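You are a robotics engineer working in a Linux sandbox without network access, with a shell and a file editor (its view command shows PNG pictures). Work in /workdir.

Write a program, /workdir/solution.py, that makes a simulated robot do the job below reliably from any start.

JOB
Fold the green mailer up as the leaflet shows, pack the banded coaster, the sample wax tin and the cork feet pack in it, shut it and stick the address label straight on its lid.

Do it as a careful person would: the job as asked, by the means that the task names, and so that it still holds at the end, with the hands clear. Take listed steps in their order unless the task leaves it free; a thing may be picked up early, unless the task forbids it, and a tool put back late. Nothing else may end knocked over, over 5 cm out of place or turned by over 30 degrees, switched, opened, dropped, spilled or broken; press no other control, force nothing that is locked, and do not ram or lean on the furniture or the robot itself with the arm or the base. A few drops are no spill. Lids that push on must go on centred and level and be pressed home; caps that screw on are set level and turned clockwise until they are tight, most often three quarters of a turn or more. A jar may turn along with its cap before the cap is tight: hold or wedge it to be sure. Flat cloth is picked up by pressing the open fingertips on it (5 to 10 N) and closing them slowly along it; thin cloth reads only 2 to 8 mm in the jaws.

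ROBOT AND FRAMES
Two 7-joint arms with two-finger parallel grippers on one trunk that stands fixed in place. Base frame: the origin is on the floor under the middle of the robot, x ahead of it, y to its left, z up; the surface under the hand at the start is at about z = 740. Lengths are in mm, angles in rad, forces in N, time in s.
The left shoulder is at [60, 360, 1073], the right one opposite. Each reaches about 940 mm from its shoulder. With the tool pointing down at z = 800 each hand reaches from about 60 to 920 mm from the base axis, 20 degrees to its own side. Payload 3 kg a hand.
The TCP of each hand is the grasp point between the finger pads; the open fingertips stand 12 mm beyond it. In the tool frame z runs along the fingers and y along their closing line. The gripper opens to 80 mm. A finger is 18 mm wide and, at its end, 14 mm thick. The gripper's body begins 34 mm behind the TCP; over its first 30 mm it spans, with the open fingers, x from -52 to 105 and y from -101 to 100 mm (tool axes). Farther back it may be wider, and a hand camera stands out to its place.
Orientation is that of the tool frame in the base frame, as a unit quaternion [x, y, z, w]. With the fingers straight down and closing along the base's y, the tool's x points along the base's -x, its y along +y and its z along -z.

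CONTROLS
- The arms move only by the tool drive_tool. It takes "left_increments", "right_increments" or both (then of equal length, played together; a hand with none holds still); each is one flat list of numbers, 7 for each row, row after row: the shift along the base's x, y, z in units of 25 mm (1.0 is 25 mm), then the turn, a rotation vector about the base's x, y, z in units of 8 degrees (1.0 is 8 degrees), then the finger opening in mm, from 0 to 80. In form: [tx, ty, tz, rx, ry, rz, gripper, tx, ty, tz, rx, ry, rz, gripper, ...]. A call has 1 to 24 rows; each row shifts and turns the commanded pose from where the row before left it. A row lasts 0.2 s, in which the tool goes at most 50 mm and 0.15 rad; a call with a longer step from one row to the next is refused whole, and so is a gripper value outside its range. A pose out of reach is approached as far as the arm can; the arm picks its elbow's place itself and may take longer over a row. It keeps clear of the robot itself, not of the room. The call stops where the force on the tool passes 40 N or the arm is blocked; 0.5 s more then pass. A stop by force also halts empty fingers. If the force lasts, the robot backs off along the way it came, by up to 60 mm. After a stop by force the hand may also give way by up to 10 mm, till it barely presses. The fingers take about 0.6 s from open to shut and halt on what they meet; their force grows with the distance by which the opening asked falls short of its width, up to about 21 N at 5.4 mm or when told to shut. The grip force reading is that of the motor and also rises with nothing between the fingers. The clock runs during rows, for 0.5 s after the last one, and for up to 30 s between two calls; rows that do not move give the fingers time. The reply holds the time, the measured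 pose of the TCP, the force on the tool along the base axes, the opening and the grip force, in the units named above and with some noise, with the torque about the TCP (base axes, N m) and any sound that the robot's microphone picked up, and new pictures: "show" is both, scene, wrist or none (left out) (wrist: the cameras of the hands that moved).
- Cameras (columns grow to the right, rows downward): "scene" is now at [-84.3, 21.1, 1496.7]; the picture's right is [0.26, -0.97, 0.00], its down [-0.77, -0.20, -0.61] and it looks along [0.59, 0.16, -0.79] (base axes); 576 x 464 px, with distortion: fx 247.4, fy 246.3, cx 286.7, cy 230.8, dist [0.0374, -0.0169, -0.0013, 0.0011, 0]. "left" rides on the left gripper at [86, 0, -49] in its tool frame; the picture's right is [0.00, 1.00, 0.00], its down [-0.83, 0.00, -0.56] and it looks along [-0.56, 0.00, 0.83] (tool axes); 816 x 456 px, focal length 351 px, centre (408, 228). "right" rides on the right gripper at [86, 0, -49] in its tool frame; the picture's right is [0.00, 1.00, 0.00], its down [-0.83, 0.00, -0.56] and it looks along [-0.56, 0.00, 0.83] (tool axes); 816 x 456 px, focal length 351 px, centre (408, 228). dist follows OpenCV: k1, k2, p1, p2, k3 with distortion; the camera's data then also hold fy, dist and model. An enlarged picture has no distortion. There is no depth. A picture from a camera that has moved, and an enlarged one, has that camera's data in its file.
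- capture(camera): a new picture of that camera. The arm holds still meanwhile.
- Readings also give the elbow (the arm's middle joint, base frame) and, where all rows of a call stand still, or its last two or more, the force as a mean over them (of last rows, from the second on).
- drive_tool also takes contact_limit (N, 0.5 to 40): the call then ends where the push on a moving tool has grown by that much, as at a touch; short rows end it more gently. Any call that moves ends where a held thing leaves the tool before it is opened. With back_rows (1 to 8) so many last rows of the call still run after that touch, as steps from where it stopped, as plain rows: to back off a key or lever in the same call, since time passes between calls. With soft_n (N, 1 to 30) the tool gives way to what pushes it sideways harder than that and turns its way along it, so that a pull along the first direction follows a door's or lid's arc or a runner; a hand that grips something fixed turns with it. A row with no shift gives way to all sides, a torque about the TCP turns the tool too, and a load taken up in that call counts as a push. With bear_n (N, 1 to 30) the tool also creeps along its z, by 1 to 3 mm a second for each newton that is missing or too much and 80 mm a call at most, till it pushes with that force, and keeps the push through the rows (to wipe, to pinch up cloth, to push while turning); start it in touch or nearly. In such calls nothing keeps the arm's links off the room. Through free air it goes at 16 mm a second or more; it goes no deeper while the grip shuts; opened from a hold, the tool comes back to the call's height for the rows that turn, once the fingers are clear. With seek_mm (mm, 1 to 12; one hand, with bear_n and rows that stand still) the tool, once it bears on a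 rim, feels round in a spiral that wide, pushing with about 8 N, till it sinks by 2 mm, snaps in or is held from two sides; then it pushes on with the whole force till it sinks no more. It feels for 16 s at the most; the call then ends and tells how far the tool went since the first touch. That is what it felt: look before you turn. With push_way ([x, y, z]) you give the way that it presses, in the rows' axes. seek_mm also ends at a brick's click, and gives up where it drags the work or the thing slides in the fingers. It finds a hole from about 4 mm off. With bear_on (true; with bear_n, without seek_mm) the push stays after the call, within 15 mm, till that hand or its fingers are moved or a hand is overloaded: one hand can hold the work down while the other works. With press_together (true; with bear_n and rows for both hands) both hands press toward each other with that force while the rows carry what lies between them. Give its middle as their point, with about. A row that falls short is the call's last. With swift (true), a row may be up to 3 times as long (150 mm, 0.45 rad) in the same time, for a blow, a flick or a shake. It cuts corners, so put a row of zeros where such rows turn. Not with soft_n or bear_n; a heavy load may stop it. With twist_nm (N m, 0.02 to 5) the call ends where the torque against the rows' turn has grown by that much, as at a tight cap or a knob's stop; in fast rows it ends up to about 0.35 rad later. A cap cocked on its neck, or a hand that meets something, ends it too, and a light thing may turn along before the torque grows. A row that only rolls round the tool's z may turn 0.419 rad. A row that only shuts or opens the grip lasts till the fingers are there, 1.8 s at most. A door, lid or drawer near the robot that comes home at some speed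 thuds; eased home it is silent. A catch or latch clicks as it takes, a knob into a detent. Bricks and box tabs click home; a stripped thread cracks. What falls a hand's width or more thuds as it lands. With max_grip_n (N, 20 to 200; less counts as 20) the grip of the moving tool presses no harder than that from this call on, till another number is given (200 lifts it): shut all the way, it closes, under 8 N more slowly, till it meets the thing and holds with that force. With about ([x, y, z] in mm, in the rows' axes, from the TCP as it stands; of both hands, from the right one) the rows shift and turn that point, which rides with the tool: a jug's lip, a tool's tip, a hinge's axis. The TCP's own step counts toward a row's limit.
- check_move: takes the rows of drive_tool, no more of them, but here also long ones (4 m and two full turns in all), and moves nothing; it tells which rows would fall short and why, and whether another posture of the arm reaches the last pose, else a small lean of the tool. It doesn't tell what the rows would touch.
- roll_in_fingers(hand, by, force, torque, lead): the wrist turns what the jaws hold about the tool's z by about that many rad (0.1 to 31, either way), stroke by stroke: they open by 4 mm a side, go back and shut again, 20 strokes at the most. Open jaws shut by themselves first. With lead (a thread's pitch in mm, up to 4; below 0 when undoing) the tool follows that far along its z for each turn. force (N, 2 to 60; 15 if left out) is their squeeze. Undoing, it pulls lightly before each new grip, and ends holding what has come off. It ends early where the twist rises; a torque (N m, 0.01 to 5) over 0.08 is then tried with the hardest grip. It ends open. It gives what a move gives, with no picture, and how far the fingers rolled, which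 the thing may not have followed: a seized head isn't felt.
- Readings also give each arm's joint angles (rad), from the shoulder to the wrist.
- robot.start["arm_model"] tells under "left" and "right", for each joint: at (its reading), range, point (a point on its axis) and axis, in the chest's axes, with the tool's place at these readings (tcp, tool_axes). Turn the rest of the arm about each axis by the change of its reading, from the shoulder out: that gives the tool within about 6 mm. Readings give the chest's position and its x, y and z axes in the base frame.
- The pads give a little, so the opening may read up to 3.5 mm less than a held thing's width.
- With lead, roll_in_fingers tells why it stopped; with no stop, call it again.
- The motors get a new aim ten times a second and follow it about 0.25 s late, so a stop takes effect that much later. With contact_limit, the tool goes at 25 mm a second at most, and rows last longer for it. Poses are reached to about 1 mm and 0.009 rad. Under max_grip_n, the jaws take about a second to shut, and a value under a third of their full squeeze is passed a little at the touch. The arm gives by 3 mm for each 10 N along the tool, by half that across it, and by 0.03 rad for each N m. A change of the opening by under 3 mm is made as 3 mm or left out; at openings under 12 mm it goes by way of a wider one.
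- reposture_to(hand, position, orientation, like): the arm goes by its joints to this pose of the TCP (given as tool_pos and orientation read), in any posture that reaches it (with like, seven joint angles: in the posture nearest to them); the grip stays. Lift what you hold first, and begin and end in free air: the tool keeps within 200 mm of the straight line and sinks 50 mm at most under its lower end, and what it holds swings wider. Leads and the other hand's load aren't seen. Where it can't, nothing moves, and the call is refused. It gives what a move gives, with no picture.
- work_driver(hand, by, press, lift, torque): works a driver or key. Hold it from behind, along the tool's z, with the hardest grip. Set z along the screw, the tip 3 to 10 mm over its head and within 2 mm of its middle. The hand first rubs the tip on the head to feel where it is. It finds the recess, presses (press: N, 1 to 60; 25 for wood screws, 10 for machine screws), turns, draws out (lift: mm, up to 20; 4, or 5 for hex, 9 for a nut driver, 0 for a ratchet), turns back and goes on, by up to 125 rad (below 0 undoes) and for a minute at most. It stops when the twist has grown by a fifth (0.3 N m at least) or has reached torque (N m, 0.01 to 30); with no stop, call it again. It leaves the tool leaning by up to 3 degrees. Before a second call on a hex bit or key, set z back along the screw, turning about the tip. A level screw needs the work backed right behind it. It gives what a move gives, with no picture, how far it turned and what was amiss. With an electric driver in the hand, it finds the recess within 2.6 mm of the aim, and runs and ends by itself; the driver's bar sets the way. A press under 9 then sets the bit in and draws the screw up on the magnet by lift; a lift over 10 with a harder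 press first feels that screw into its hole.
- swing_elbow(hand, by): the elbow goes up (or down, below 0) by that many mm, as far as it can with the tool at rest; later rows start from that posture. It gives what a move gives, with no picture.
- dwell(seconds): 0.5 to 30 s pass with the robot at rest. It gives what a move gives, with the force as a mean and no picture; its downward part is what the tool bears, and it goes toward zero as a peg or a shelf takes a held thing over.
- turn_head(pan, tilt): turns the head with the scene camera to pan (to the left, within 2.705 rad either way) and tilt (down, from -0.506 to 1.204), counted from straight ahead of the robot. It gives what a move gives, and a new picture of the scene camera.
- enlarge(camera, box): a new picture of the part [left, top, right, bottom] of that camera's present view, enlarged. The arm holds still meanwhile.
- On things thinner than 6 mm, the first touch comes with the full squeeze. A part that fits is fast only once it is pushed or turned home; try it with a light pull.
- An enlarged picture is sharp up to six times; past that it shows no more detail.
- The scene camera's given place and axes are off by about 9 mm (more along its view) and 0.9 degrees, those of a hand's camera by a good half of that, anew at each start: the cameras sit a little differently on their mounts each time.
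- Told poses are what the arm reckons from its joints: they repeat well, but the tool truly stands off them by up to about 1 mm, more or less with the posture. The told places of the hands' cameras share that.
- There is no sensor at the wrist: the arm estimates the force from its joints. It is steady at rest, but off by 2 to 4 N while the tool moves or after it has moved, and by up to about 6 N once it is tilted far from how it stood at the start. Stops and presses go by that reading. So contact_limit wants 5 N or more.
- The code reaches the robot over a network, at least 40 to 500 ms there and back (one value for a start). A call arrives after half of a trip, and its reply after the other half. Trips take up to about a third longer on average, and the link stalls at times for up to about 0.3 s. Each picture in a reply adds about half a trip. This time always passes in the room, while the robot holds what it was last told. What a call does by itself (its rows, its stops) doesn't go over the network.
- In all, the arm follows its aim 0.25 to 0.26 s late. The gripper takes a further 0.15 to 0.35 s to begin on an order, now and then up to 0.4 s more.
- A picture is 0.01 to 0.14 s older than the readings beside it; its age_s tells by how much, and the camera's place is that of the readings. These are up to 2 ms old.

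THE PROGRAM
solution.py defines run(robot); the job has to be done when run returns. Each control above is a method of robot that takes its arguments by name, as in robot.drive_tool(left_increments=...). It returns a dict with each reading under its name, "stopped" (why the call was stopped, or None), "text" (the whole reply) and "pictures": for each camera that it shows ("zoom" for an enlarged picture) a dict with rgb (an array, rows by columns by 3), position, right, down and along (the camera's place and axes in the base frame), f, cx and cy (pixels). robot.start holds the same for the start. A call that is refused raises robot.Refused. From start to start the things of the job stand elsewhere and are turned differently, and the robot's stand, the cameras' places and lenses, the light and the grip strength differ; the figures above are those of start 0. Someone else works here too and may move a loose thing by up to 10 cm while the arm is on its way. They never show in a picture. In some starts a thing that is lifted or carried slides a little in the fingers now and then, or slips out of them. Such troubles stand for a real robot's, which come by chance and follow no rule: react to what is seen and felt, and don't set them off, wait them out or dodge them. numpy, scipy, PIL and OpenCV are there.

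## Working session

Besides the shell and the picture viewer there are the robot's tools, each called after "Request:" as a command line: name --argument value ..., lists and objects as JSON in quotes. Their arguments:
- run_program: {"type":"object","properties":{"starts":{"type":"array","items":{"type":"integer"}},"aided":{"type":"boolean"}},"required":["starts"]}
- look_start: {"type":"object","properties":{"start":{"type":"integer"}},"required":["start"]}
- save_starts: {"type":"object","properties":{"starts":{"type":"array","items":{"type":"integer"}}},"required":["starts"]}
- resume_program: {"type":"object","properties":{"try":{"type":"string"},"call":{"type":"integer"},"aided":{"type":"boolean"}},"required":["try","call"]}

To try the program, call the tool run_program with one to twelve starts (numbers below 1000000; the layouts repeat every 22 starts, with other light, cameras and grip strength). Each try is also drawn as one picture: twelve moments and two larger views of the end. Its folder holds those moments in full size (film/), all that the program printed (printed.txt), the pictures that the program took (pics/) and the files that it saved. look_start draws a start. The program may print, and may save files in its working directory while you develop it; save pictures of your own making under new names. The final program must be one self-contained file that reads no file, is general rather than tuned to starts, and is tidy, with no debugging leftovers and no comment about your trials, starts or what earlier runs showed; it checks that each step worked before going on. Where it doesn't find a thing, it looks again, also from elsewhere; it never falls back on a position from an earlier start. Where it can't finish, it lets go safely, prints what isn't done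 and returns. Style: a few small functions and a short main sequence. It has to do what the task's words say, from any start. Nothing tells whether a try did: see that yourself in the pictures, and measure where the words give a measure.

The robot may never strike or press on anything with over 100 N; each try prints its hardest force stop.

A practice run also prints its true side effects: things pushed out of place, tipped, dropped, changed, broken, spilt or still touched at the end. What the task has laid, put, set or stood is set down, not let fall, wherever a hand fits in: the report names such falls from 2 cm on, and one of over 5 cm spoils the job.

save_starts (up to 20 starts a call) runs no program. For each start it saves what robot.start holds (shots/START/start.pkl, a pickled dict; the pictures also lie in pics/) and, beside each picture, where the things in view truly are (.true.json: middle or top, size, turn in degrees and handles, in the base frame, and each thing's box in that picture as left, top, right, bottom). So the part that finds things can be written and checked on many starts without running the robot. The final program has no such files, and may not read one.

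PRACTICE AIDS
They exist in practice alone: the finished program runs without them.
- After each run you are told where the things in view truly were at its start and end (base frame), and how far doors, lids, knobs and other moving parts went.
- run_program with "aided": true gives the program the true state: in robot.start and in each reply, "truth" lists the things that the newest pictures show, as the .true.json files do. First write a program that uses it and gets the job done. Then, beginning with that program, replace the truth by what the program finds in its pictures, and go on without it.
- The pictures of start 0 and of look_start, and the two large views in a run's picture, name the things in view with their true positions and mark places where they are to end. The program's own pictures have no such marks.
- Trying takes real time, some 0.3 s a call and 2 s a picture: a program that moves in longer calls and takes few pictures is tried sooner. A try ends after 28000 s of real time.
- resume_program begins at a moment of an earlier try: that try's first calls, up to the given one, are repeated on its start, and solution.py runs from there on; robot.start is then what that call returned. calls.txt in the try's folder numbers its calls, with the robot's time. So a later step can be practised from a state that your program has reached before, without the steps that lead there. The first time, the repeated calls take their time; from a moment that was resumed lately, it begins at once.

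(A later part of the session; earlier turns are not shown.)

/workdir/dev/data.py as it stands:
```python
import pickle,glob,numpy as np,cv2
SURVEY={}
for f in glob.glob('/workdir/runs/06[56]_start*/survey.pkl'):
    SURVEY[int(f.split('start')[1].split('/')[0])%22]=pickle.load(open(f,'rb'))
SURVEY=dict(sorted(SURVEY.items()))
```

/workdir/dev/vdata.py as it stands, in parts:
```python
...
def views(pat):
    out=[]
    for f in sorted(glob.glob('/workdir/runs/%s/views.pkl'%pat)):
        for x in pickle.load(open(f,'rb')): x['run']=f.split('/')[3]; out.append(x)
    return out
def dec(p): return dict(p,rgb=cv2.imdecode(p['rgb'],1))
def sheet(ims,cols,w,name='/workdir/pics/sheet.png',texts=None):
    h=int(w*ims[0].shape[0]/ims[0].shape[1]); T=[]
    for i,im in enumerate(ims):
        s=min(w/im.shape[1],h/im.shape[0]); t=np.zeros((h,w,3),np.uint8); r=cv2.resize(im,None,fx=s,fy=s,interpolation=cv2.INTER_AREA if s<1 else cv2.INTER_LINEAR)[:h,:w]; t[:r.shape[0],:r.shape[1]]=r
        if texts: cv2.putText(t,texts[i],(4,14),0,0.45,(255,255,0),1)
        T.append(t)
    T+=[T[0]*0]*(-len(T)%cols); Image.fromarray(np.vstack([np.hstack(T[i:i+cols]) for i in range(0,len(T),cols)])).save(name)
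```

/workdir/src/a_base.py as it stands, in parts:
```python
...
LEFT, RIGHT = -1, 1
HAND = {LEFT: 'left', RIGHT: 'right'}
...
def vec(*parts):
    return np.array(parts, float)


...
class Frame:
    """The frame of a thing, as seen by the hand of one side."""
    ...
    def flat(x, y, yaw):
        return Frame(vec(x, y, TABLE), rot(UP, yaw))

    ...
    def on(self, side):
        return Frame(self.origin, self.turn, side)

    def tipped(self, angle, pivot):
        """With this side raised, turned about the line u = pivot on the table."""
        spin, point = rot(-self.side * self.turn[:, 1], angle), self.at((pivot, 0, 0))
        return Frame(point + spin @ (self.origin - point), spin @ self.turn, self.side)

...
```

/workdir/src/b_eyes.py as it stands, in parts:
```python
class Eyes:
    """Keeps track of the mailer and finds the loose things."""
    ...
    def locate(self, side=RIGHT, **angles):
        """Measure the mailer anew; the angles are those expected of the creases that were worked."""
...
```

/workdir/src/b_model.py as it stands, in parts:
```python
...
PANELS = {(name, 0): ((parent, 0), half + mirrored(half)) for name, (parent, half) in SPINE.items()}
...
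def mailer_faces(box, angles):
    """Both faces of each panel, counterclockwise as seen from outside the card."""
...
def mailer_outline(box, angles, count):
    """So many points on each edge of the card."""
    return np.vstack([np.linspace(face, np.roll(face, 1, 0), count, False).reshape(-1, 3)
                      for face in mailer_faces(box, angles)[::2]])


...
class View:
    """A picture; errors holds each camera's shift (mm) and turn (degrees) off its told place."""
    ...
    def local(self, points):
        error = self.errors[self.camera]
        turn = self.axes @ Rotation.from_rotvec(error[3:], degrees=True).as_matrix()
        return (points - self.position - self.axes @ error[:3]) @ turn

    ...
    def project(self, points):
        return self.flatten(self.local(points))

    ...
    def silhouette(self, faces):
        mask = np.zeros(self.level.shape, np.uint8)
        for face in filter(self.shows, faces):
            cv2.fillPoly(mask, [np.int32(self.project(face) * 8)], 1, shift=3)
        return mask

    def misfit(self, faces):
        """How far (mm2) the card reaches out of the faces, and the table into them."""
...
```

```bash
cd /workdir; cat dev/look.py; cat dev/vdata.py; grep -n '' runs/135_start132/log.txt | sed -n '/STEP 5/,/SNAG 270/p' | cut -c1-230
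```

```text
"""look.py RUN call,call,... [cols width]: pictures of logged looks"""
from vdata import *
import sys
V=views(sys.argv[1]+'*'); cs=[int(c) for c in sys.argv[2].split(',')]; ims=[];tx=[]
for x in V:
    if x['call'] in cs:
        for c,p in x['pics']: ims.append(dec(p)['rgb']); tx.append('%d %s'%(x['call'],c))
sheet(ims,int(sys.argv[3]) if len(sys.argv)>3 else 3,int(sys.argv[4]) if len(sys.argv)>4 else 600,texts=tx)
import pickle,glob,numpy as np,cv2
from PIL import Image
def views(pat):
    out=[]
    for f in sorted(glob.glob('/workdir/runs/%s/views.pkl'%pat)):
        for x in pickle.load(open(f,'rb')): x['run']=f.split('/')[3]; out.append(x)
    return out
def dec(p): return dict(p,rgb=cv2.imdecode(p['rgb'],1))
def sheet(ims,cols,w,name='/workdir/pics/sheet.png',texts=None):
    h=int(w*ims[0].shape[0]/ims[0].shape[1]); T=[]
    for i,im in enumerate(ims):
        s=min(w/im.shape[1],h/im.shape[0]); t=np.zeros((h,w,3),np.uint8); r=cv2.resize(im,None,fx=s,fy=s,interpolation=cv2.INTER_AREA if s<1 else cv2.INTER_LINEAR)[:h,:w]; t[:r.shape[0],:r.shape[1]]=r
        if texts: cv2.putText(t,texts[i],(4,14),0,0.45,(255,255,0),1)
        T.append(t)
    T+=[T[0]*0]*(-len(T)%cols); Image.fromarray(np.vstack([np.hstack(T[i:i+cols]) for i in range(0,len(T),cols)])).save(name)
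204:STEP 5 call 229 t=461 second_wall 	 {'errors': {'scene': [1.474, -3.017, 5.208, -0.266, 0.718, -0.215], 'left': [-2.534, 5.231, -5.305, -0.141, -0.067, 0.201], 'right': [-3.644, -1.422, 4.017, -0.089, -0.22, -0.226]}, 'box': [
205:~230 second_wall/hold_front:2  L [ 0  0 -1] 80.1 R [1 1 2] 26.2 	 [0.471, -1.121, -0.798, 2.532, -0.698, 1.571, -0.246] [-0.532, 0.744, 1.71, 2.0, -0.808, 1.354, 0.089]
206:~231 second_wall/hold_front:2  L [ 2 -1 -2] 80.1 R [-1  0  2] 50.2 	 [0.469, -1.121, -0.798, 2.532, -0.698, 1.571, -0.246] [-0.288, 0.887, 1.232, 2.147, -1.141, 0.99, 0.258]
207:@231 second_wall/hold_front locate at [491.35, 114.86, -102.41] err [ 0.1  0.1 -0.6] mis 1 FW87 BW88 LOW=7 RWT87(90)  
208:~234 second_wall/hold_front:4  L [ 2 -1  0] 80.1 R [0 0 2] 50.2 	 [0.469, -1.121, -0.798, 2.532, -0.698, 1.571, -0.246] [-0.188, 0.983, 1.073, 2.101, -1.272, 0.913, 0.312]
209:~235 second_wall/hold_front:5  L [ 2 -1  0] 80.1 R [0 1 2] 2.6 	 [0.471, -1.121, -0.798, 2.532, -0.698, 1.571, -0.246] [-0.19, 0.983, 1.075, 2.103, -1.272, 0.911, 0.312]
210:@235 second_wall locate at [489.46, 114.78, -102.51] err [ 0.2 -1.2 -0.3] mis 0 FW87 BW88 LFE85 LBE87 LOW=7 RWT87(90)  
211:~238 second_wall/tip_up:1  L [ 1  0 -2] 80.1 R [-2  1  9] 2.6 	 [0.471, -1.121, -0.798, 2.532, -0.698, 1.571, -0.246] [-0.422, 0.965, 1.037, 2.302, -1.803, 0.419, 0.651]
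212:~239 second_wall/lift_flap:7  L [ 0  2 -1] 80.1 R [-2  1  8] 2.6 	 [1.504, -0.965, -1.232, 2.208, -0.77, 1.396, 0.398] [-0.422, 0.965, 1.037, 2.302, -1.801, 0.419, 0.649]
213:~240 second_wall/lift_flap:7  L [2 1 0] 0.0 R [-1  1  8] 2.6 	 [1.557, -0.984, -1.466, 2.334, -0.929, 1.189, 0.431] [-0.422, 0.965, 1.037, 2.302, -1.799, 0.419, 0.649]
214:~241 second_wall/lift_flap:8  L [ 2 -1 -1] 0.0 R [-1  1  8] 2.6 	 [1.688, -0.993, -1.719, 2.372, -1.094, 1.005, 0.499] [-0.422, 0.965, 1.037, 2.302, -1.799, 0.419, 0.649]
215:~242 second_wall/lift_flap:10  L [ 0 -1 -1] 0.0 R [-1  1  8] 2.6 	 [1.67, -1.04, -1.689, 2.379, -1.054, 1.011, 0.487] [-0.422, 0.965, 1.037, 2.302, -1.799, 0.419, 0.649]
216:~243 second_wall/lift_flap:10  L [ 0  1 -2] 0.0 R [-2  1  5] 2.6 	 [1.651, -1.052, -1.627, 2.386, -0.984, 1.031, 0.478] [-0.424, 0.965, 1.037, 2.304, -1.801, 0.419, 0.649]
217:~244 second_wall/lift_flap:10  L [-1  1 -2] 0.0 R [0 0 4] 2.6 	 [1.667, -1.049, -1.639, 2.389, -0.993, 1.018, 0.492] [-0.365, 0.941, 1.044, 2.278, -1.604, 0.518, 0.524]
218:~245 second_wall/lift_flap:10  L [ 1 -1  0] 0.0 R [ 1  0 11] 2.6 	 [1.703, -1.047, -1.689, 2.398, -1.026, 0.974, 0.515] [-0.295, 0.939, 1.065, 2.22, -1.415, 0.67, 0.408]
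219:~246 second_wall/lift_flap:10  L [-1  1 -1] 0.0 R [ 7  1 24] 2.6 	 [1.765, -1.065, -1.763, 2.402, -1.094, 0.927, 0.564] [-0.187, 0.944, 1.072, 2.115, -1.243, 0.885, 0.318]
220:~247 second_wall/lift_flap:10  L [ 0 -1 -1] 0.0 R [ 5  1 23] 2.6 	 [1.798, -1.049, -1.74, 2.412, -1.08, 0.92, 0.613] [-0.185, 0.944, 1.072, 2.114, -1.241, 0.887, 0.316]
221:~248 second_wall/lift_flap:10  L [ 0 -1 -2] 0.0 R [ 6  1 24] 2.6 	 [1.827, -1.04, -1.733, 2.419, -1.077, 0.909, 0.648] [-0.183, 0.944, 1.072, 2.112, -1.241, 0.888, 0.316]
222:~249 second_wall/lift_flap:10  L [-2 -1 -2] 0.0 R [ 4  1 22] 2.6 	 [1.854, -1.051, -1.73, 2.421, -1.091, 0.909, 0.688] [-0.183, 0.944, 1.072, 2.112, -1.239, 0.892, 0.316]
223:@249 second_wall locate at [491.9, 116.02, -102.97] err [-0.  -0.2 -0.2] mis 7 FW87(63) BW=87 LFE85(51) LBE87 LOW6 RWT86(90)  
224:~253 second_wall/roll_wall:2  L [ 2  0 -1] 51.9 R [ 4  1 23] 2.6 	 [2.173, -0.944, -1.965, 2.358, -1.321, 0.881, 0.941] [-0.18, 0.944, 1.07, 2.108, -1.236, 0.894, 0.314]
225:~254 second_wall/roll_wall:3  L [ 1 -1  0] 20.0 R [ 1  1 21] 2.6 	 [2.211, -0.972, -2.012, 2.328, -1.354, 0.871, 0.951] [-0.18, 0.944, 1.07, 2.108, -1.236, 0.894, 0.314]
226:~255 second_wall/free_front:1  L [ 1 -2  0] 20.0 R [-1  1  1] 36.3 	 [2.211, -0.972, -2.012, 2.328, -1.353, 0.871, 0.951] [-0.178, 0.942, 1.068, 2.108, -1.232, 0.894, 0.312]
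227:~256 second_wall/free_front:2  L [ 0 -1  1] 20.0 R [0 0 0] 36.3 	 [2.211, -0.972, -2.012, 2.328, -1.353, 0.871, 0.951] [-0.284, 0.843, 1.239, 2.147, -1.084, 0.986, 0.248]
228:~257 second_wall/lock_wall:3  L [-1  0 -1] 8.1 R [0 0 1] 36.3 	 [2.121, -1.038, -2.005, 2.335, -1.307, 0.806, 0.843] [-0.284, 0.843, 1.237, 2.147, -1.084, 0.984, 0.248]
229:~258 second_wall/lock_wall:6  L [ 0 -1 -1] 8.1 R [ 0 -1  2] 36.3 	 [2.201, -0.969, -2.016, 2.327, -1.347, 0.867, 0.937] [-0.284, 0.843, 1.237, 2.147, -1.084, 0.984, 0.246]
230:~259 second_wall/lock_wall:7  L [-2 -6 29] 8.1 R [ 0 -1  2] 36.3 	 [2.236, -1.0, -2.068, 2.309, -1.407, 0.836, 0.967] [-0.283, 0.843, 1.237, 2.147, -1.084, 0.984, 0.246]
231:~260 second_wall/lock_wall:8  L [ 0 -5 28] 14.1 R [ 0 -1  2] 36.3 	 [2.236, -0.998, -2.07, 2.309, -1.41, 0.836, 0.969] [-0.283, 0.843, 1.237, 2.147, -1.084, 0.984, 0.246]
232:~261 second_wall/lock_wall:10  L [ 0 -2  4] 14.1 R [ 0 -1  1] 36.3 	 [2.238, -0.998, -2.066, 2.307, -1.396, 0.848, 0.958] [-0.283, 0.843, 1.237, 2.147, -1.084, 0.984, 0.246]
233:~262 second_wall/lock_wall:6  L [ 1 -1 -1] 8.4 R [-1  0  1] 36.3 	 [2.203, -0.974, -2.021, 2.325, -1.349, 0.866, 0.937] [-0.283, 0.843, 1.237, 2.147, -1.084, 0.984, 0.246]
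234:~263 second_wall/lock_wall:7  L [-2 -5 30] 8.4 R [-1  0  1] 36.3 	 [2.234, -0.998, -2.068, 2.309, -1.407, 0.838, 0.969] [-0.283, 0.843, 1.237, 2.147, -1.084, 0.984, 0.246]
235:~264 second_wall/lock_wall:8  L [-2 -6 29] 14.3 R [-1  0  1] 36.3 	 [2.236, -1.0, -2.068, 2.307, -1.401, 0.841, 0.965] [-0.283, 0.843, 1.237, 2.147, -1.084, 0.984, 0.246]
236:~265 second_wall/lock_wall:10  L [ 1 -1  7] 14.3 R [-1  0  1] 36.3 	 [2.234, -0.998, -2.066, 2.309, -1.395, 0.848, 0.963] [-0.283, 0.843, 1.237, 2.147, -1.084, 0.984, 0.246]
237:~266 second_wall/lock_wall:6  L [1 0 0] 8.6 R [-1  0  1] 36.3 	 [2.22, -0.984, -2.044, 2.316, -1.365, 0.867, 0.948] [-0.283, 0.843, 1.237, 2.147, -1.084, 0.984, 0.246]
238:~267 second_wall/lock_wall:7  L [ 0 -5 30] 8.6 R [-1  0  1] 36.3 	 [2.236, -0.998, -2.068, 2.307, -1.398, 0.846, 0.963] [-0.283, 0.841, 1.237, 2.147, -1.084, 0.984, 0.246]
239:~268 second_wall/lock_wall:8  L [ 0 -5 29] 13.4 R [-1  0  1] 36.3 	 [2.236, -1.0, -2.066, 2.306, -1.393, 0.85, 0.958] [-0.283, 0.841, 1.237, 2.147, -1.084, 0.984, 0.246]
240:~269 second_wall/lock_wall:10  L [-1  1  5] 13.4 R [-1  0  1] 36.3 	 [2.236, -0.998, -2.065, 2.306, -1.384, 0.86, 0.953] [-0.283, 0.841, 1.237, 2.147, -1.084, 0.984, 0.246]
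241:SNAG 270 the tabs did not click home | BW=90 FW=89 LBE=88 LFE=86 LOW=6 RFE=90 RIW=93 ROW=90 RWT=86 | [492, 115, 741] -103.0 0 L [-1  1  5] 13.4 R [-1  0  1] 36.3
```

View /workdir/runs/135_start139/z01.png

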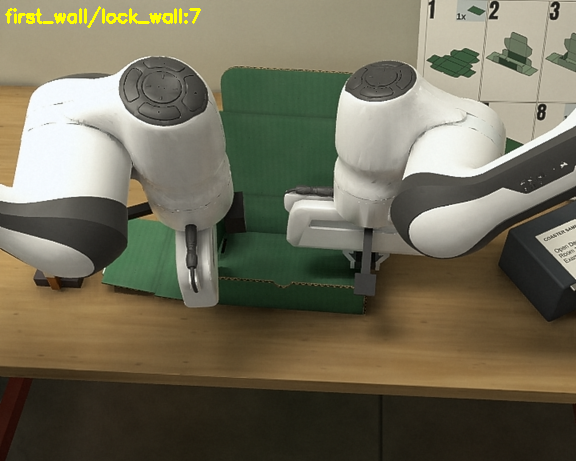

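```bash
cd /workdir; for d in runs/13[0-5]_*; do echo -n "$d: "; grep -E 'second_wall/(tip_up|lift_flap:10)' $d/log.txt | cut -f1 | sed -E 's/.* R \[ *(-?[0-9]+) +(-?[0-9]+) +(-?[0-9]+)\].*/\3/' | tr '\n' ' '; grep -E '^@[0-9]+ second_wall locate' $d/log.txt | head -1 | cut -c1-130; echo; done | grep -v ': $' | grep .; PYTHONPATH=dev python3 dev/look.py 135_start132 235,249 3 640
```

```text
runs/130_start44: -1 -2 -1 -1 0 -2 -1 0 1 @209 second_wall locate at [478.05, 120.07, -101.15] err [ 0.1 -1.1 -0.3] mis 1 FW87 BW88 LFE85 LBE85(88) LOW8 
runs/130_start45: -1 -1 0 -1 -1 -1 0 -1 0 @223 second_wall locate at [452.22, 30.03, -97.54] err [ 0.5 -1.1 -0. ] mis 0 FW87 BW88 LFE86 LOW7 
runs/130_start48: 0 -3 -2 -2 -3 -1 -2 -4 -4 @210 second_wall locate at [438.61, -1.6, -94.0] err [ 0.7 -1.4 -0.5] mis 0 FW87 BW88 LFE86 LBE85 LOW=8 
runs/130_start49: 0 0 0 0 -1 1 1 1 1 @215 second_wall locate at [464.92, -50.78, -88.43] err [-0.7 -1.1 -0.7] mis 0 FW87 BW88 LFE84 LOW=7 
runs/130_start54: 1 0 0 -2 -1 0 0 0 0 @211 second_wall locate at [488.88, -29.05, -90.72] err [-0.6 -0.1 -0.2] mis 0 FW87 BW88 LFE85 LBE87 LOW=8 
runs/133_start111: 2 2 1 1 0 2 2 2 2 @248 second_wall locate at [459.23, 28.94, -100.61] err [ 1.2 -1.3 -0.1] mis 30 FW87 BW88 LFE86 LOW=8  
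runs/133_start112: -2 -3 -2 -1 -1 1 0 1 1 @219 second_wall locate at [478.87, 41.98, -92.3] err [ 0.1 -1.  -0.3] mis 0 FW87 BW88 LFE86 LOW=7  
runs/133_start118: 0 0 1 0 -2 0 0 0 0 @218 second_wall locate at [500.36, -30.41, -91.62] err [-0.  -0.7 -0.4] mis 0 FW87 BW88 LFE85 LOW=8  
runs/133_start119: 0 0 -1 0 -3 -1 -1 -1 -1 @256 second_wall locate at [482.16, 27.92, -91.46] err [ 0.4 -0.9 -0.2] mis 0 FW87 BW88 LFE84(87) LOW=8  
runs/135_start132: 9 8 5 4 11 24 23 24 22 @235 second_wall locate at [489.46, 114.78, -102.51] err [ 0.2 -1.2 -0.3] mis 0 FW87 BW88 LFE85 LBE87 LOW=7 RWT87(90)  
runs/135_start134: -1 -1 -1 -1 -2 3 0 0 1 @265 second_wall locate at [489.63, 34.59, -93.42] err [ 0.7 -1.3 -0.2] mis 0 FW87 BW88 LFE86 LOW=8  Traceback (most recent call last):
  File "/workdir/dev/look.py", line 2, in <module>
    from vdata import *
  File "/workdir/dev/vdata.py", line 1, in <module>
    import pickle,glob,numpy as np,cv2
ModuleNotFoundError: No module named 'cv2'
```

View /workdir/pics/sheet.png

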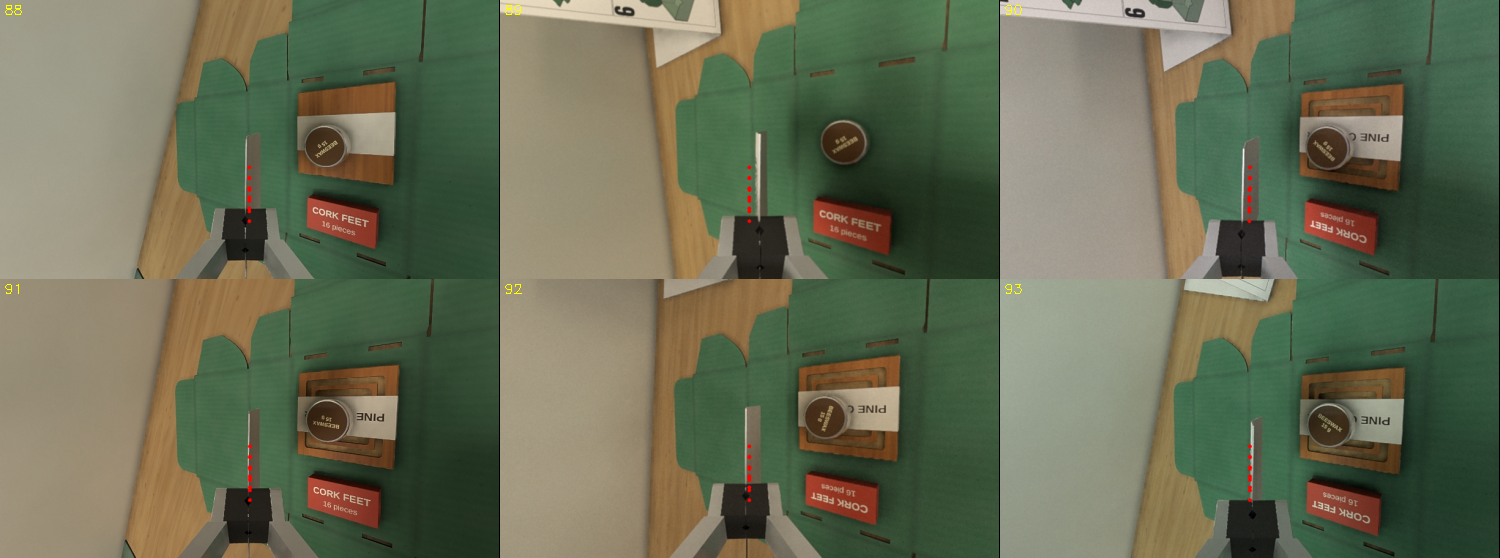

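```bash
cd /workdir; echo $PYTHONPATH; python3 dev/look.py 135_start132 235,249 3 640
```

```text
(no output)
```

View /workdir/pics/sheet.png

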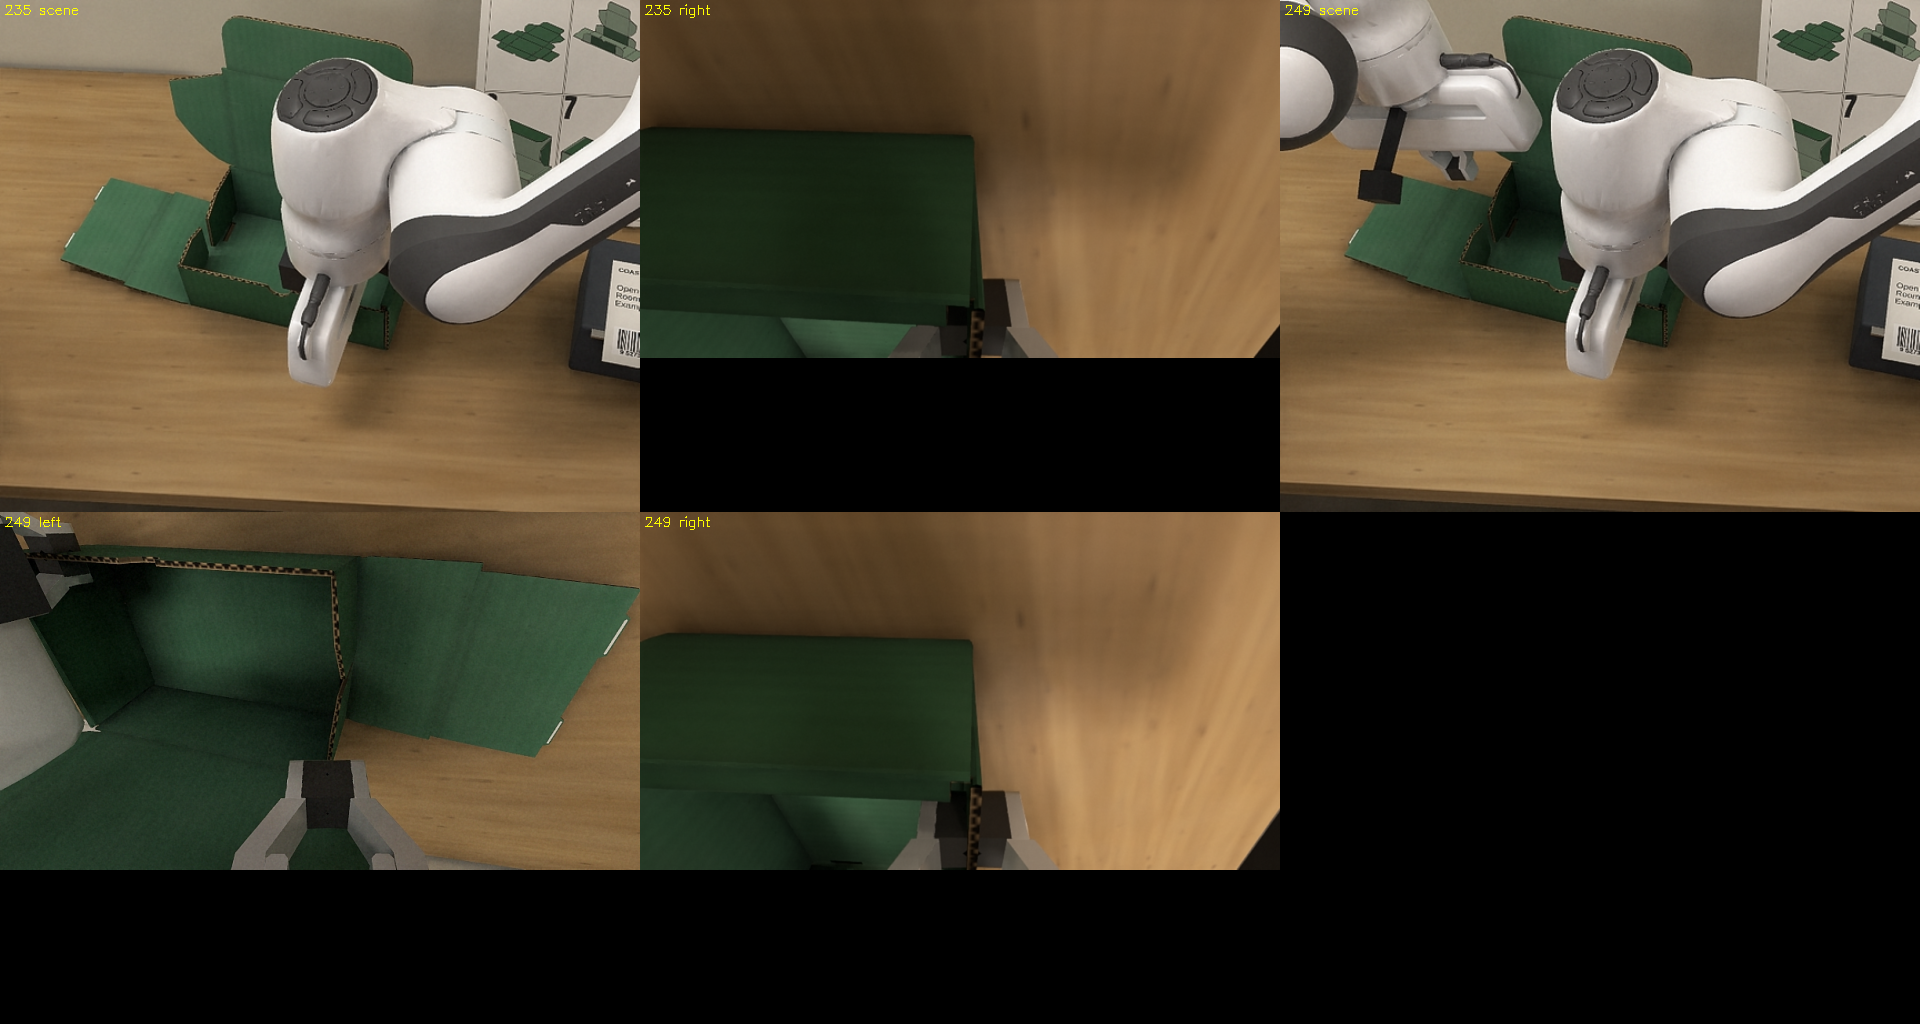

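```bash
cd /workdir; cat > /tmp/a.py <<'EOF'
import sys; sys.path.insert(0,'/workdir/dev')
from data import SURVEY
import numpy as np
src=''.join(open('/workdir/src/'+f).read() for f in ('a_base.py','b_model.py'))
exec(src)
for k in SURVEY:
    t=SURVEY[k]['things']['mailer leaflet']; print(k, t['centre'], t['yaw'], t['size'], t['foot_top_z'])
t=SURVEY[0]['things']['mailer leaflet']; L=Frame.flat(*t['centre'][:2],t['yaw'])
ang=dict.fromkeys(PANELS,0); ang.update({('front',0):88,('back',0):88})
for n in ('front_ear','back_ear','outer','top','inner'): ang[n,1]=90
for x,y,yaw in ((478,120,-101.15),(489.5,114.8,-102.5)):
    for tilt in (10,18,26):
        b=Frame.flat(x,y,yaw).on(LEFT).tipped(tilt,-104.7)
        P=L.local(mailer_outline(b,ang,10)); a,d,h=t['size']
        gap=np.maximum(abs(P[:,0])-a/2, abs(P[:,1])-d/2*(1-P[:,2]/h)); gap=np.maximum(gap,P[:,2]-h)
        print(x,y,tilt,gap.min().round(1),P[gap.argmin()].round())
EOF
python3 /tmp/a.py
```

```text
0 [672.0, -260.0, 873.0] -90.0 [420.0, 193.0, 265.0] [740.0, 1005.0]
1 [650.0, -335.0, 873.0] -94.0 [420.0, 193.0, 265.0] [740.0, 1005.0]
2 [722.0, -357.0, 873.0] -90.0 [420.0, 193.0, 265.0] [740.0, 1005.0]
3 [782.0, -448.0, 873.0] -90.0 [420.0, 193.0, 265.0] [740.0, 1005.0]
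4 [673.0, -351.0, 873.0] -88.0 [420.0, 193.0, 265.0] [740.0, 1005.0]
5 [782.0, -448.0, 873.0] -90.0 [420.0, 193.0, 265.0] [740.0, 1005.0]
6 [665.0, -352.0, 873.0] -87.0 [420.0, 193.0, 265.0] [740.0, 1005.0]
7 [763.0, -297.0, 873.0] -88.0 [420.0, 193.0, 265.0] [740.0, 1005.0]
8 [757.0, -406.0, 873.0] -93.0 [420.0, 193.0, 265.0] [740.0, 1005.0]
9 [732.0, -348.0, 873.0] -90.0 [420.0, 193.0, 265.0] [740.0, 1005.0]
10 [832.0, -398.0, 873.0] -90.0 [420.0, 193.0, 265.0] [740.0, 1005.0]
11 [829.0, -447.0, 873.0] -90.0 [420.0, 193.0, 265.0] [740.0, 1005.0]
478 120 10 56.1 [-266. -151.    3.]
478 120 18 56.2 [-265. -152.    3.]
478 120 26 56.3 [-265. -152.    3.]
489.5 114.8 10 49.7 [-260. -143.    3.]
489.5 114.8 18 48.7 [-259. -141.    9.]
489.5 114.8 26 48.1 [-258. -141.    9.]
```

```bash
cd /workdir; grep -hE '^@.* mis [0-9]{3,}' runs/13[1-5]_*/log.txt | cut -c1-170; cat dev/rp.py; cat dev/reg.py
```

```text
@30 survey locate at [398.92, 85.56, -99.28] err [  1.2 -11.   -0.3] mis 1336 
@31 survey locate at [495.79, 53.22, -98.56] err [ 0.1  4.9 -0.6] mis 180 
@32 survey locate at [371.2, 76.57, -81.86] err [-26.7 -11.8  -0.9] mis 212 
@31 survey locate at [468.55, 73.47, -64.35] err [-22.  -12.   -0.3] mis 925 
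@30 survey locate at [387.07, 49.77, -80.08] err [-15.5 -14.5  -0.1] mis 1536 
@31 survey locate at [564.72, -71.35, -71.96] err [24.9  1.1  0. ] mis 126 
@31 survey locate at [492.95, -65.57, -74.83] err [ -6.3 -18.    0.2] mis 137 
@46 pack/put_coaster locate at [497.21, -45.89, -64.69] err [-0.   0.2  0.1] mis 301  
@73 pack/put_flat locate at [496.97, -45.82, -64.7] err [-0.2  0.   0.1] mis 173  
@28 survey locate at [497.29, -121.33, -69.7] err [  2.7 -32.9  -0.7] mis 1122  
@42 pack/put_coaster locate at [526.64, -108.12, -68.53] err [ 0.6 -1.   0.1] mis 143  
@44 pack/put_coaster locate at [489.25, 59.26, -63.73] err [-0.4  0.7 -0.1] mis 273  
@51 pack/put_coaster locate at [520.25, -10.7, -74.54] err [-0.6 -0.2  0. ] mis 263  
@31 survey locate at [402.92, 43.54, -80.0] err [-6.6  0.1 -0. ] mis 1235  
@45 pack/put_coaster locate at [554.27, -48.28, -72.32] err [-0.5 -1.9 -0.1] mis 311  
@31 survey locate at [512.01, -76.62, -74.54] err [ 9.3 -2.5  0.5] mis 196  
@193 prepare_side locate at [449.06, 30.69, -97.28] err [-0.7 -0.  -0.3] mis 515 FW=57 BW=62 ROW=45  
@196 first_wall/stand_walls locate at [449.36, 30.69, -97.12] err [-0.8  0.1 -0.6] mis 543 FW68(57) BW61 RFE85 ROW44  
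@212 first_wall locate at [453.73, 30.94, -98.38] err [ 0.4 -0.4 -0.3] mis 2423 FW88 BW=90 LFE86 LOW8 ROW=39  
@32 survey locate at [487.53, 58.72, -98.76] err [-4.2 -4.1 -0.8] mis 122  
@164 prepare_side locate at [470.93, 42.53, -90.26] err [ 0.5 -0.1 -0.3] mis 600 FW=58 BW=63 ROW=45  
@167 first_wall/stand_walls locate at [470.18, 42.0, -90.13] err [ 0.6 -0.9  0.1] mis 760 FW66(56) BW62 RFE86 ROW45  
@192 first_wall locate at [474.77, 42.99, -91.28] err [ 0.7 -1.4  0.1] mis 256 FW86 BW=86 LFE87 LOW8 ROW86 RWT5(-0) RIW5(0)  
@82  locate at [491.96, 59.59, -63.43] mis 18084  
@85  locate at [492.06, 59.58, -63.43] mis 18136  
@163 prepare_side locate at [493.2, -30.13, -90.1] err [ 0.1  1.2 -0.1] mis 518 FW=57 BW=63 ROW=45  
@166 first_wall/stand_walls locate at [493.19, -30.03, -90.12] err [-0.2  1.1 -0.4] mis 569 FW66(57) BW63 RFE85 ROW44  
@174 first_wall/stand_walls locate at [495.23, -30.38, -90.6] err [0.4 1.2 0.1] mis 175 FW66(59) BW92 LFE86 LOW=8 RFE85 ROW38(44)  
@182 first_wall locate at [495.99, -29.6, -90.54] err [-0.4  0.2  0.2] mis 1469 FW88 BW=90 LFE86 LOW8 ROW=38  
@32 survey locate at [397.8, 48.73, -80.59] err [-13.6  -3.9  -0.6] mis 525  
@129 prepare_side locate at [458.91, 26.09, -90.23] err [ 0.9 -0.1 -0.2] mis 307 FW=59 BW=63 LBE=39  
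@201 prepare_side locate at [475.1, 27.85, -89.69] err [ 0.1 -0.9  0.3] mis 723 FW=59 BW=63 ROW=45  
@204 first_wall/stand_walls locate at [474.93, 28.05, -89.87] err [-0.3 -0.7 -0.2] mis 650 FW68(58) BW62 RFE85 ROW44  
@212 first_wall/stand_walls locate at [477.81, 29.72, -90.77] err [ 0.6 -0.2 -0.3] mis 247 FW68(60) BW92 LFE84 LOW=8 RFE85 ROW38(45)  
@220 first_wall locate at [478.44, 29.84, -90.73] err [ 0.2 -1.4 -0. ] mis 1615 FW87 BW=90 LFE84 LOW8 ROW=38  
@188 first_wall/stand_walls locate at [483.23, 119.09, -101.23] err [-0.2 -0.2 -0.4] mis 136 FW65(59) BW92 LFE85 LOW=7 RFE87 ROW38(42)  
@196 first_wall locate at [485.09, 118.19, -101.09] err [ 0.5 -0.5 -0.2] mis 2308 FW87 BW=90 LFE85 LOW8 ROW=38  
@277  locate at [490.18, 114.8, -102.79] err [ 0.6 -1.7  0.2] mis 2827 FW=63 BW=88 LFE=51 LOW=43 LWT=-47 RLW=6  
@280  locate at [490.25, 114.72, -102.81] err [ 0.7 -1.6  0.2] mis 2528 FW=63 BW=88 LFE=51 LOW=42 LWT=-48 LIW=-6 RLW=6  
@283  locate at [490.24, 114.76, -102.85] err [ 0.6 -1.7  0.2] mis 2486 FW=63 BW=88 LFE=51 LOW=42 LWT=-48 LIW=-6 RLW=6  
@286 second_wall/hold_front locate at [489.96, 114.77, -102.84] err [ 0.3 -1.8  0. ] mis 2710 FW89(63) BW90 LFE86(51) LOW=43 LWT=-47 RWT86(90) RIW93(90)  
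@31 survey locate at [506.25, 63.21, -99.54] err [-11.2  13.8  -1.5] mis 407  
@229 first_wall locate at [484.59, 35.84, -92.29] err [-0.  -0.4 -0.1] mis 2218 FW88 BW=89 LFE86 LOW8 ROW=38  
@181 first_wall locate at [510.92, 72.16, -91.73] err [-0.8 -1.  -0.1] mis 2118 FW88 BW=89 LOW8 ROW=39  
@212  locate at [490.28, -6.89, -104.86] mis 19956 B=34 FW=136 BW=100 L=5 LFE=75 LBE=95 LOW=-40 LLW=-48 RFE=39 ROW=53 RWT=-48 RIW=-18 RLW=-6  
@215  locate at [494.01, -17.38, -81.41] mis 24894 B=42 FW=47 BW=102 TF=-6 LFE=69 LOW=-40 LWT=-6 LLW=48 RFE=39 RBE=53 ROW=83 RLW=-18  
"""replay helpers: program namespace, Eyes restored from a run's STEP line, saved pictures"""
import json,glob,numpy as np,cv2,re
from PIL import Image
N={}; exec(''.join(open('/workdir/src/'+f).read() for f in ('a_base.py','b_model.py','b_eyes.py','c_steps.py')),N); globals().update({k:v for k,v in N.items() if k[0]!='_'})
def pic(d,name):
    p=json.load(open('%s/pics/%s.json'%(d,name))); p['rgb']=np.array(Image.open('%s/pics/%s.png'%(d,name)).convert('RGB')); return p
def restore(d,step):
    l=[x for x in open(d+'/log.txt') if x.startswith('STEP %d '%step)][-1]; S=eval(l.split('\t')[1])
    e=Eyes.__new__(Eyes); e.errors={a:vec(*b) for a,b in S['errors'].items()}; e.box=Frame.flat(*S['box']); e.angles=S['angles']; e.edge=S['edge']; e.room=np.ones(GRID.shape[:2]); e.places={}; e.seen={}
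    return e
"""reg.py PATTERN fn name: replay logged looks with the present code"""
import sys; sys.path.insert(0,'/workdir/dev')
from vdata import *
from rp import *
np.set_printoptions(precision=2,suppress=True,linewidth=200)
KEY=dict(coaster='coaster stand', tin='sample wax tin', cork='cork feet pack', label='address label')
def mk(x,i=0):
    c,p=x['pics'][i]; return View(dec(p),c,{a:vec(*b) for a,b in x['before']['errors'].items()})
def rep(x):
    n=x['args'][0]; look=LOOKS[n]; t=x['things'].get(KEY.get(n))
    if x['fn']=='refine': f,s=spot(mk(x),look._replace(swing=min(18,look.swing)),Frame.flat(*x['args'][1]),20)
    else: f,s=spot(mk(x),look,Frame.flat(540,-330 if n=='label' else 330,-90),380)
    return s,(np.linalg.norm(f.origin[:2]-t['centre'][:2]) if t else -1),((f.yaw-t['yaw']+45)%90-45 if t and n!='tin' else 0)
if __name__=='__main__':
    V=[x for p in sys.argv[1].split(',') for x in views(p)]
    for fn in sys.argv[2].split(','):
      for n in sys.argv[3].split(','):
        seen=set(); out=[]
        for x in V:
            if x['fn']==fn and x['args'][0]==n and x['run'] not in seen:
                seen.add(x['run']); out.append('%s:%.2f/%.0f/%.0f'%(x['run'][-2:],*rep(x)))
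        print(fn,n,' '.join(out))
```

```bash
cd /workdir; cat > dev/loc.py <<'EOF'
"""loc.py PATTERN calls|all [draw]: replay logged locates with the present code"""
import sys,time; sys.path.insert(0,'/workdir/dev')
from vdata import *
from rp import *
np.set_printoptions(precision=1,suppress=True,linewidth=200)
NAME = {k: (('', 'right ', 'left ')[k[1]] + dict(base='base', front='front wall', back='back wall', lid='lid', tuck='tuck flap', front_ear='front ear', back_ear='back ear', outer='outer wall', top='wall top', inner='inner wall', wing='lid wing')[k[0]]) for k in PANELS}
class R:
    def __init__(s,x): s.x=x
    def pose(s,h): return (vec(*s.x['r'][HAND[h]+'_tool_pos']),)
def eyes(x):
    S=x['before']; e=Eyes.__new__(Eyes); e.errors={a:vec(*b) for a,b in S['errors'].items()}; e.box=Frame.flat(*S['box']); e.angles={**dict.fromkeys(PANELS,0),**S['angles']}; e.seen=dict(e.angles); e.rig=R(x)
    P={c:View(dec(p),c,e.errors) for c,p in x['pics']}; e.overview=lambda *a:P['scene']; e.closeup=lambda h:P[HAND[h]]; e.P=P
    return e
def one(x,draw=False):
    e=eyes(x); t0=time.time(); err=''
    try: e.locate(*x['args'],**x['kw'])
    except Snag as s: err='SNAG'
    T=x['things']; v=e.P['scene']; F=mailer_faces(e.box,e.seen); text=''
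    for c in PANELS:
        tr=T.get(NAME[c],{}).get('now'); ab=''.join(w[0] for w in NAME[c].split()).upper()
        if tr is not None and abs(tr-e.seen[c])>6: text+='%s%.0f(%.0f) '%(ab,tr,e.seen[c])
        elif tr is None and abs(e.seen[c]-x['before']['angles'].get(c,0))>10: text+='%s=%.0f '%(ab,e.seen[c])
    t=T.get('green mailer'); d=np.linalg.norm(e.box.origin[:2]-t['centre'][:2]) if t else -1
    line='%s @%d %s %.1fs mis %.0f d %.1f %s %s'%(x['run'],x['call'],'/'.join(n for n,_ in x['where'][::-1][:2]),time.time()-t0,v.misfit(F),d,text,err)
    im=None
    if draw:
        im=dec(x['pics'][0][1])['rgb'].copy(); m=v.silhouette(F); im[v.green&(m==0)]=(255,0,255); im[v.wood&(m==1)]=(0,255,255)
        for f in F[::2]: cv2.polylines(im,[np.int32(v.project(f))],True,(255,255,0))
    return line,im
if __name__=='__main__':
    V=[x for p in sys.argv[1].split(',') for x in views(p+'*') if x['fn']=='locate' and x['before']['box']]
    if sys.argv[2]!='all': V=[x for x in V if x['call'] in eval('['+sys.argv[2]+']')]
    import multiprocessing as mp
    with mp.Pool(2) as P: out=P.starmap(one,[(x,len(sys.argv)>3) for x in V])
    for l,_ in out: print(l)
    if len(sys.argv)>3: sheet([i for _,i in out],min(3,len(out)),620)
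EOF
OMP_NUM_THREADS=1 python3 dev/loc.py 135_start132,133_start112 196,249,164 draw
```

```text
135_start132 @196 first_wall 3.5s mis 2308 d 0.9  
135_start132 @249 second_wall 1.5s mis 7 d 0.1 FW87(63) LFE85(51)  
133_start112 @164 prepare_side 3.1s mis 0 d 0.7 FW=59 RFE=87 RBE=90 ROW=46  
```

View /workdir/pics/sheet.png

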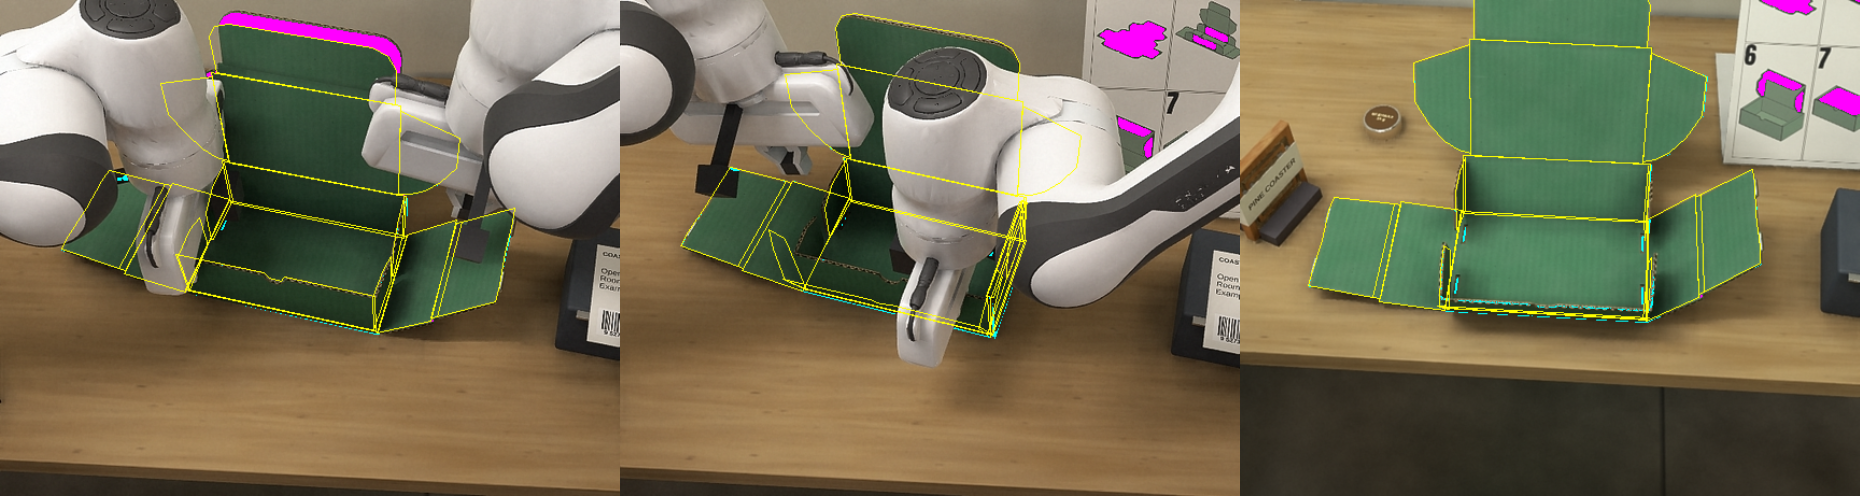

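```bash
cd /workdir; cat dev/ed.py; sed -n '126,131p' runs/135_start132/calls.txt | cut -c1-250; grep -n '' runs/135_start139/log.txt | sed -n '/@190/,/SNAG 202/p' | cut -f1 | cut -c1-150; grep -h 'first_wall/lock_wall' runs/135_start134/log.txt | cut -f1 | cut -c1-150
```

```text
import os; os.chdir('/workdir/src')
def sub(f,a,b,n=1):
    s=open(f).read(); assert s.count(a)>=1,(f,a); open(f,'w').write(s.replace(a,b) if n==0 else s.replace(a,b,n))
def span(f,a,b,new):
    s=open(f).read(); i=s.index(a); j=s.index(b,i); open(f,'w').write(s[:i]+new+s[j:])
126 255.0 s enlarge
127 255.4 s capture
128 257.3 s drive_tool
129 258.8 s drive_tool
130 259.0 s capture
131 259.3 s enlarge
169:@190 first_wall locate at [512.45, 72.01, -91.75] err [-0.8 -0.8  0.1] mis 89 FW86 BW=84 LFE87 LOW8 ROW86(95) RWT5(-0) RIW5(-0)  
170:~194 first_wall/roll_wall:2  L [ 2  1 10] 76.5 R [-2  2  2] 52.5 
171:~195 first_wall/roll_wall:3  L [ 0 -1  9] 76.2 R [-4  3  1] 20.7 
172:~196 first_wall:15  L [0 0 0] 80.1 R [-1  2  0] 20.7 
173:~197 first_wall/lock_wall:3  L [0 0 0] 80.1 R [-1  2  0] 9.0 
174:~198 first_wall/lock_wall:6  L [0 0 0] 80.1 R [-1  2  0] 9.0 
175:#199 NOTE first_wall/lock_wall:7 ['stopped in row 3 (right hand): the force on the tool passed its limit at 40 N (the readings are from after the 
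176:#199 first_wall/lock_wall:7 | BW=83 FW=83 LBE=87 LFE=87 LOW=8 RBE=90 RFE=90 RIW=120 ROW=90 RWT=60 | [516, 74, 742] -92.0 0 L [0 0 0] 80.1 R [-1  1
177:SNAG 202 a move was stopped: stopped in row 3 (right hand): the force on the tool passed its limit at 40 N (the readings are from after the stop);
~245 first_wall/lock_wall:3  L [1 2 1] 79.9 R [-1  0  0] 9.2 
~246 first_wall/lock_wall:6  L [1 1 3] 79.9 R [0 0 0] 8.9 
~247 first_wall/lock_wall:7  L [1 1 3] 79.9 R [ 6 -3 28] 9.2 
~248 first_wall/lock_wall:8  L [1 1 3] 79.9 R [ 2 -3 28] 14.2 
~249 first_wall/lock_wall:10  L [-1  2  2] 79.9 R [ 0 -1  8] 13.9 
~250 first_wall/lock_wall:6  L [0 0 0] 79.9 R [ 1  1 19] 9.2 
~251 first_wall/lock_wall:7  L [1 0 1] 79.9 R [ 4 -1 29] 9.2 
#252 NOTE first_wall/lock_wall:8 ['heard: click, click']
~252 first_wall/lock_wall:8  L [1 0 1] 79.9 R [ 1 -2 29] 14.2 
~253 first_wall/lock_wall:10  L [1 0 0] 79.9 R [-2  2  8] 14.2 
```

```bash
cd /workdir; for d in runs/1[23][0-9]_*; do a=$(grep -c '^.[0-9]* first_wall/lock_wall:7' $d/log.txt); b=$(grep -c '^.[0-9]* second_wall/lock_wall:7' $d/log.txt); [ $((a+b)) -gt 0 ] && echo -n "$(basename $d):$a,$b  "; done; echo; grep -h 'first_wall/lock_wall:\(3\|6\)' runs/13[03]_*/log.txt | cut -f1 | sed -E 's/.*lock_wall:([0-9]+).* R (.*)/\1 \2/' | tr '\n' ';'
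```

```text
129_start25:3,1  129_start28:1,1  129_start33:2,1  130_start44:1,1  130_start45:2,1  130_start48:1,1  130_start49:1,1  130_start54:1,1  133_start111:2,1  133_start112:2,1  133_start118:2,1  133_start119:2,1  135_start132:2,3  135_start134:2,1  135_start139:1,0  
3 [3 1 6] 12.9 ;6 [1 1 0] 9.2 ;3 [ 1 -1  2] 10.0 ;6 [ 1 -1  1] 9.0 ;6 [ 0  1 19] 9.2 ;3 [1 1 5] 12.8 ;6 [ 2 -1  3] 9.2 ;3 [2 0 5] 10.8 ;6 [-1 -2  5] 9.2 ;3 [ 2 -1  7] 10.6 ;6 [1 0 4] 9.2 ;3 [-1  0  0] 9.6 ;6 [2 0 2] 9.1 ;6 [-1  2 23] 9.1 ;3 [ 1 -1  0] 10.1 ;6 [ 2 -1  1] 9.0 ;6 [-1  2 16] 9.1 ;3 [0 0 2] 10.0 ;6 [ 1 -1  0] 9.0 ;6 [ 0  3 20] 9.2 ;3 [ 0 -1  1] 9.0 ;6 [ 1  0 -1] 9.0 ;6 [ 4  2 20] 9.2 ;
```

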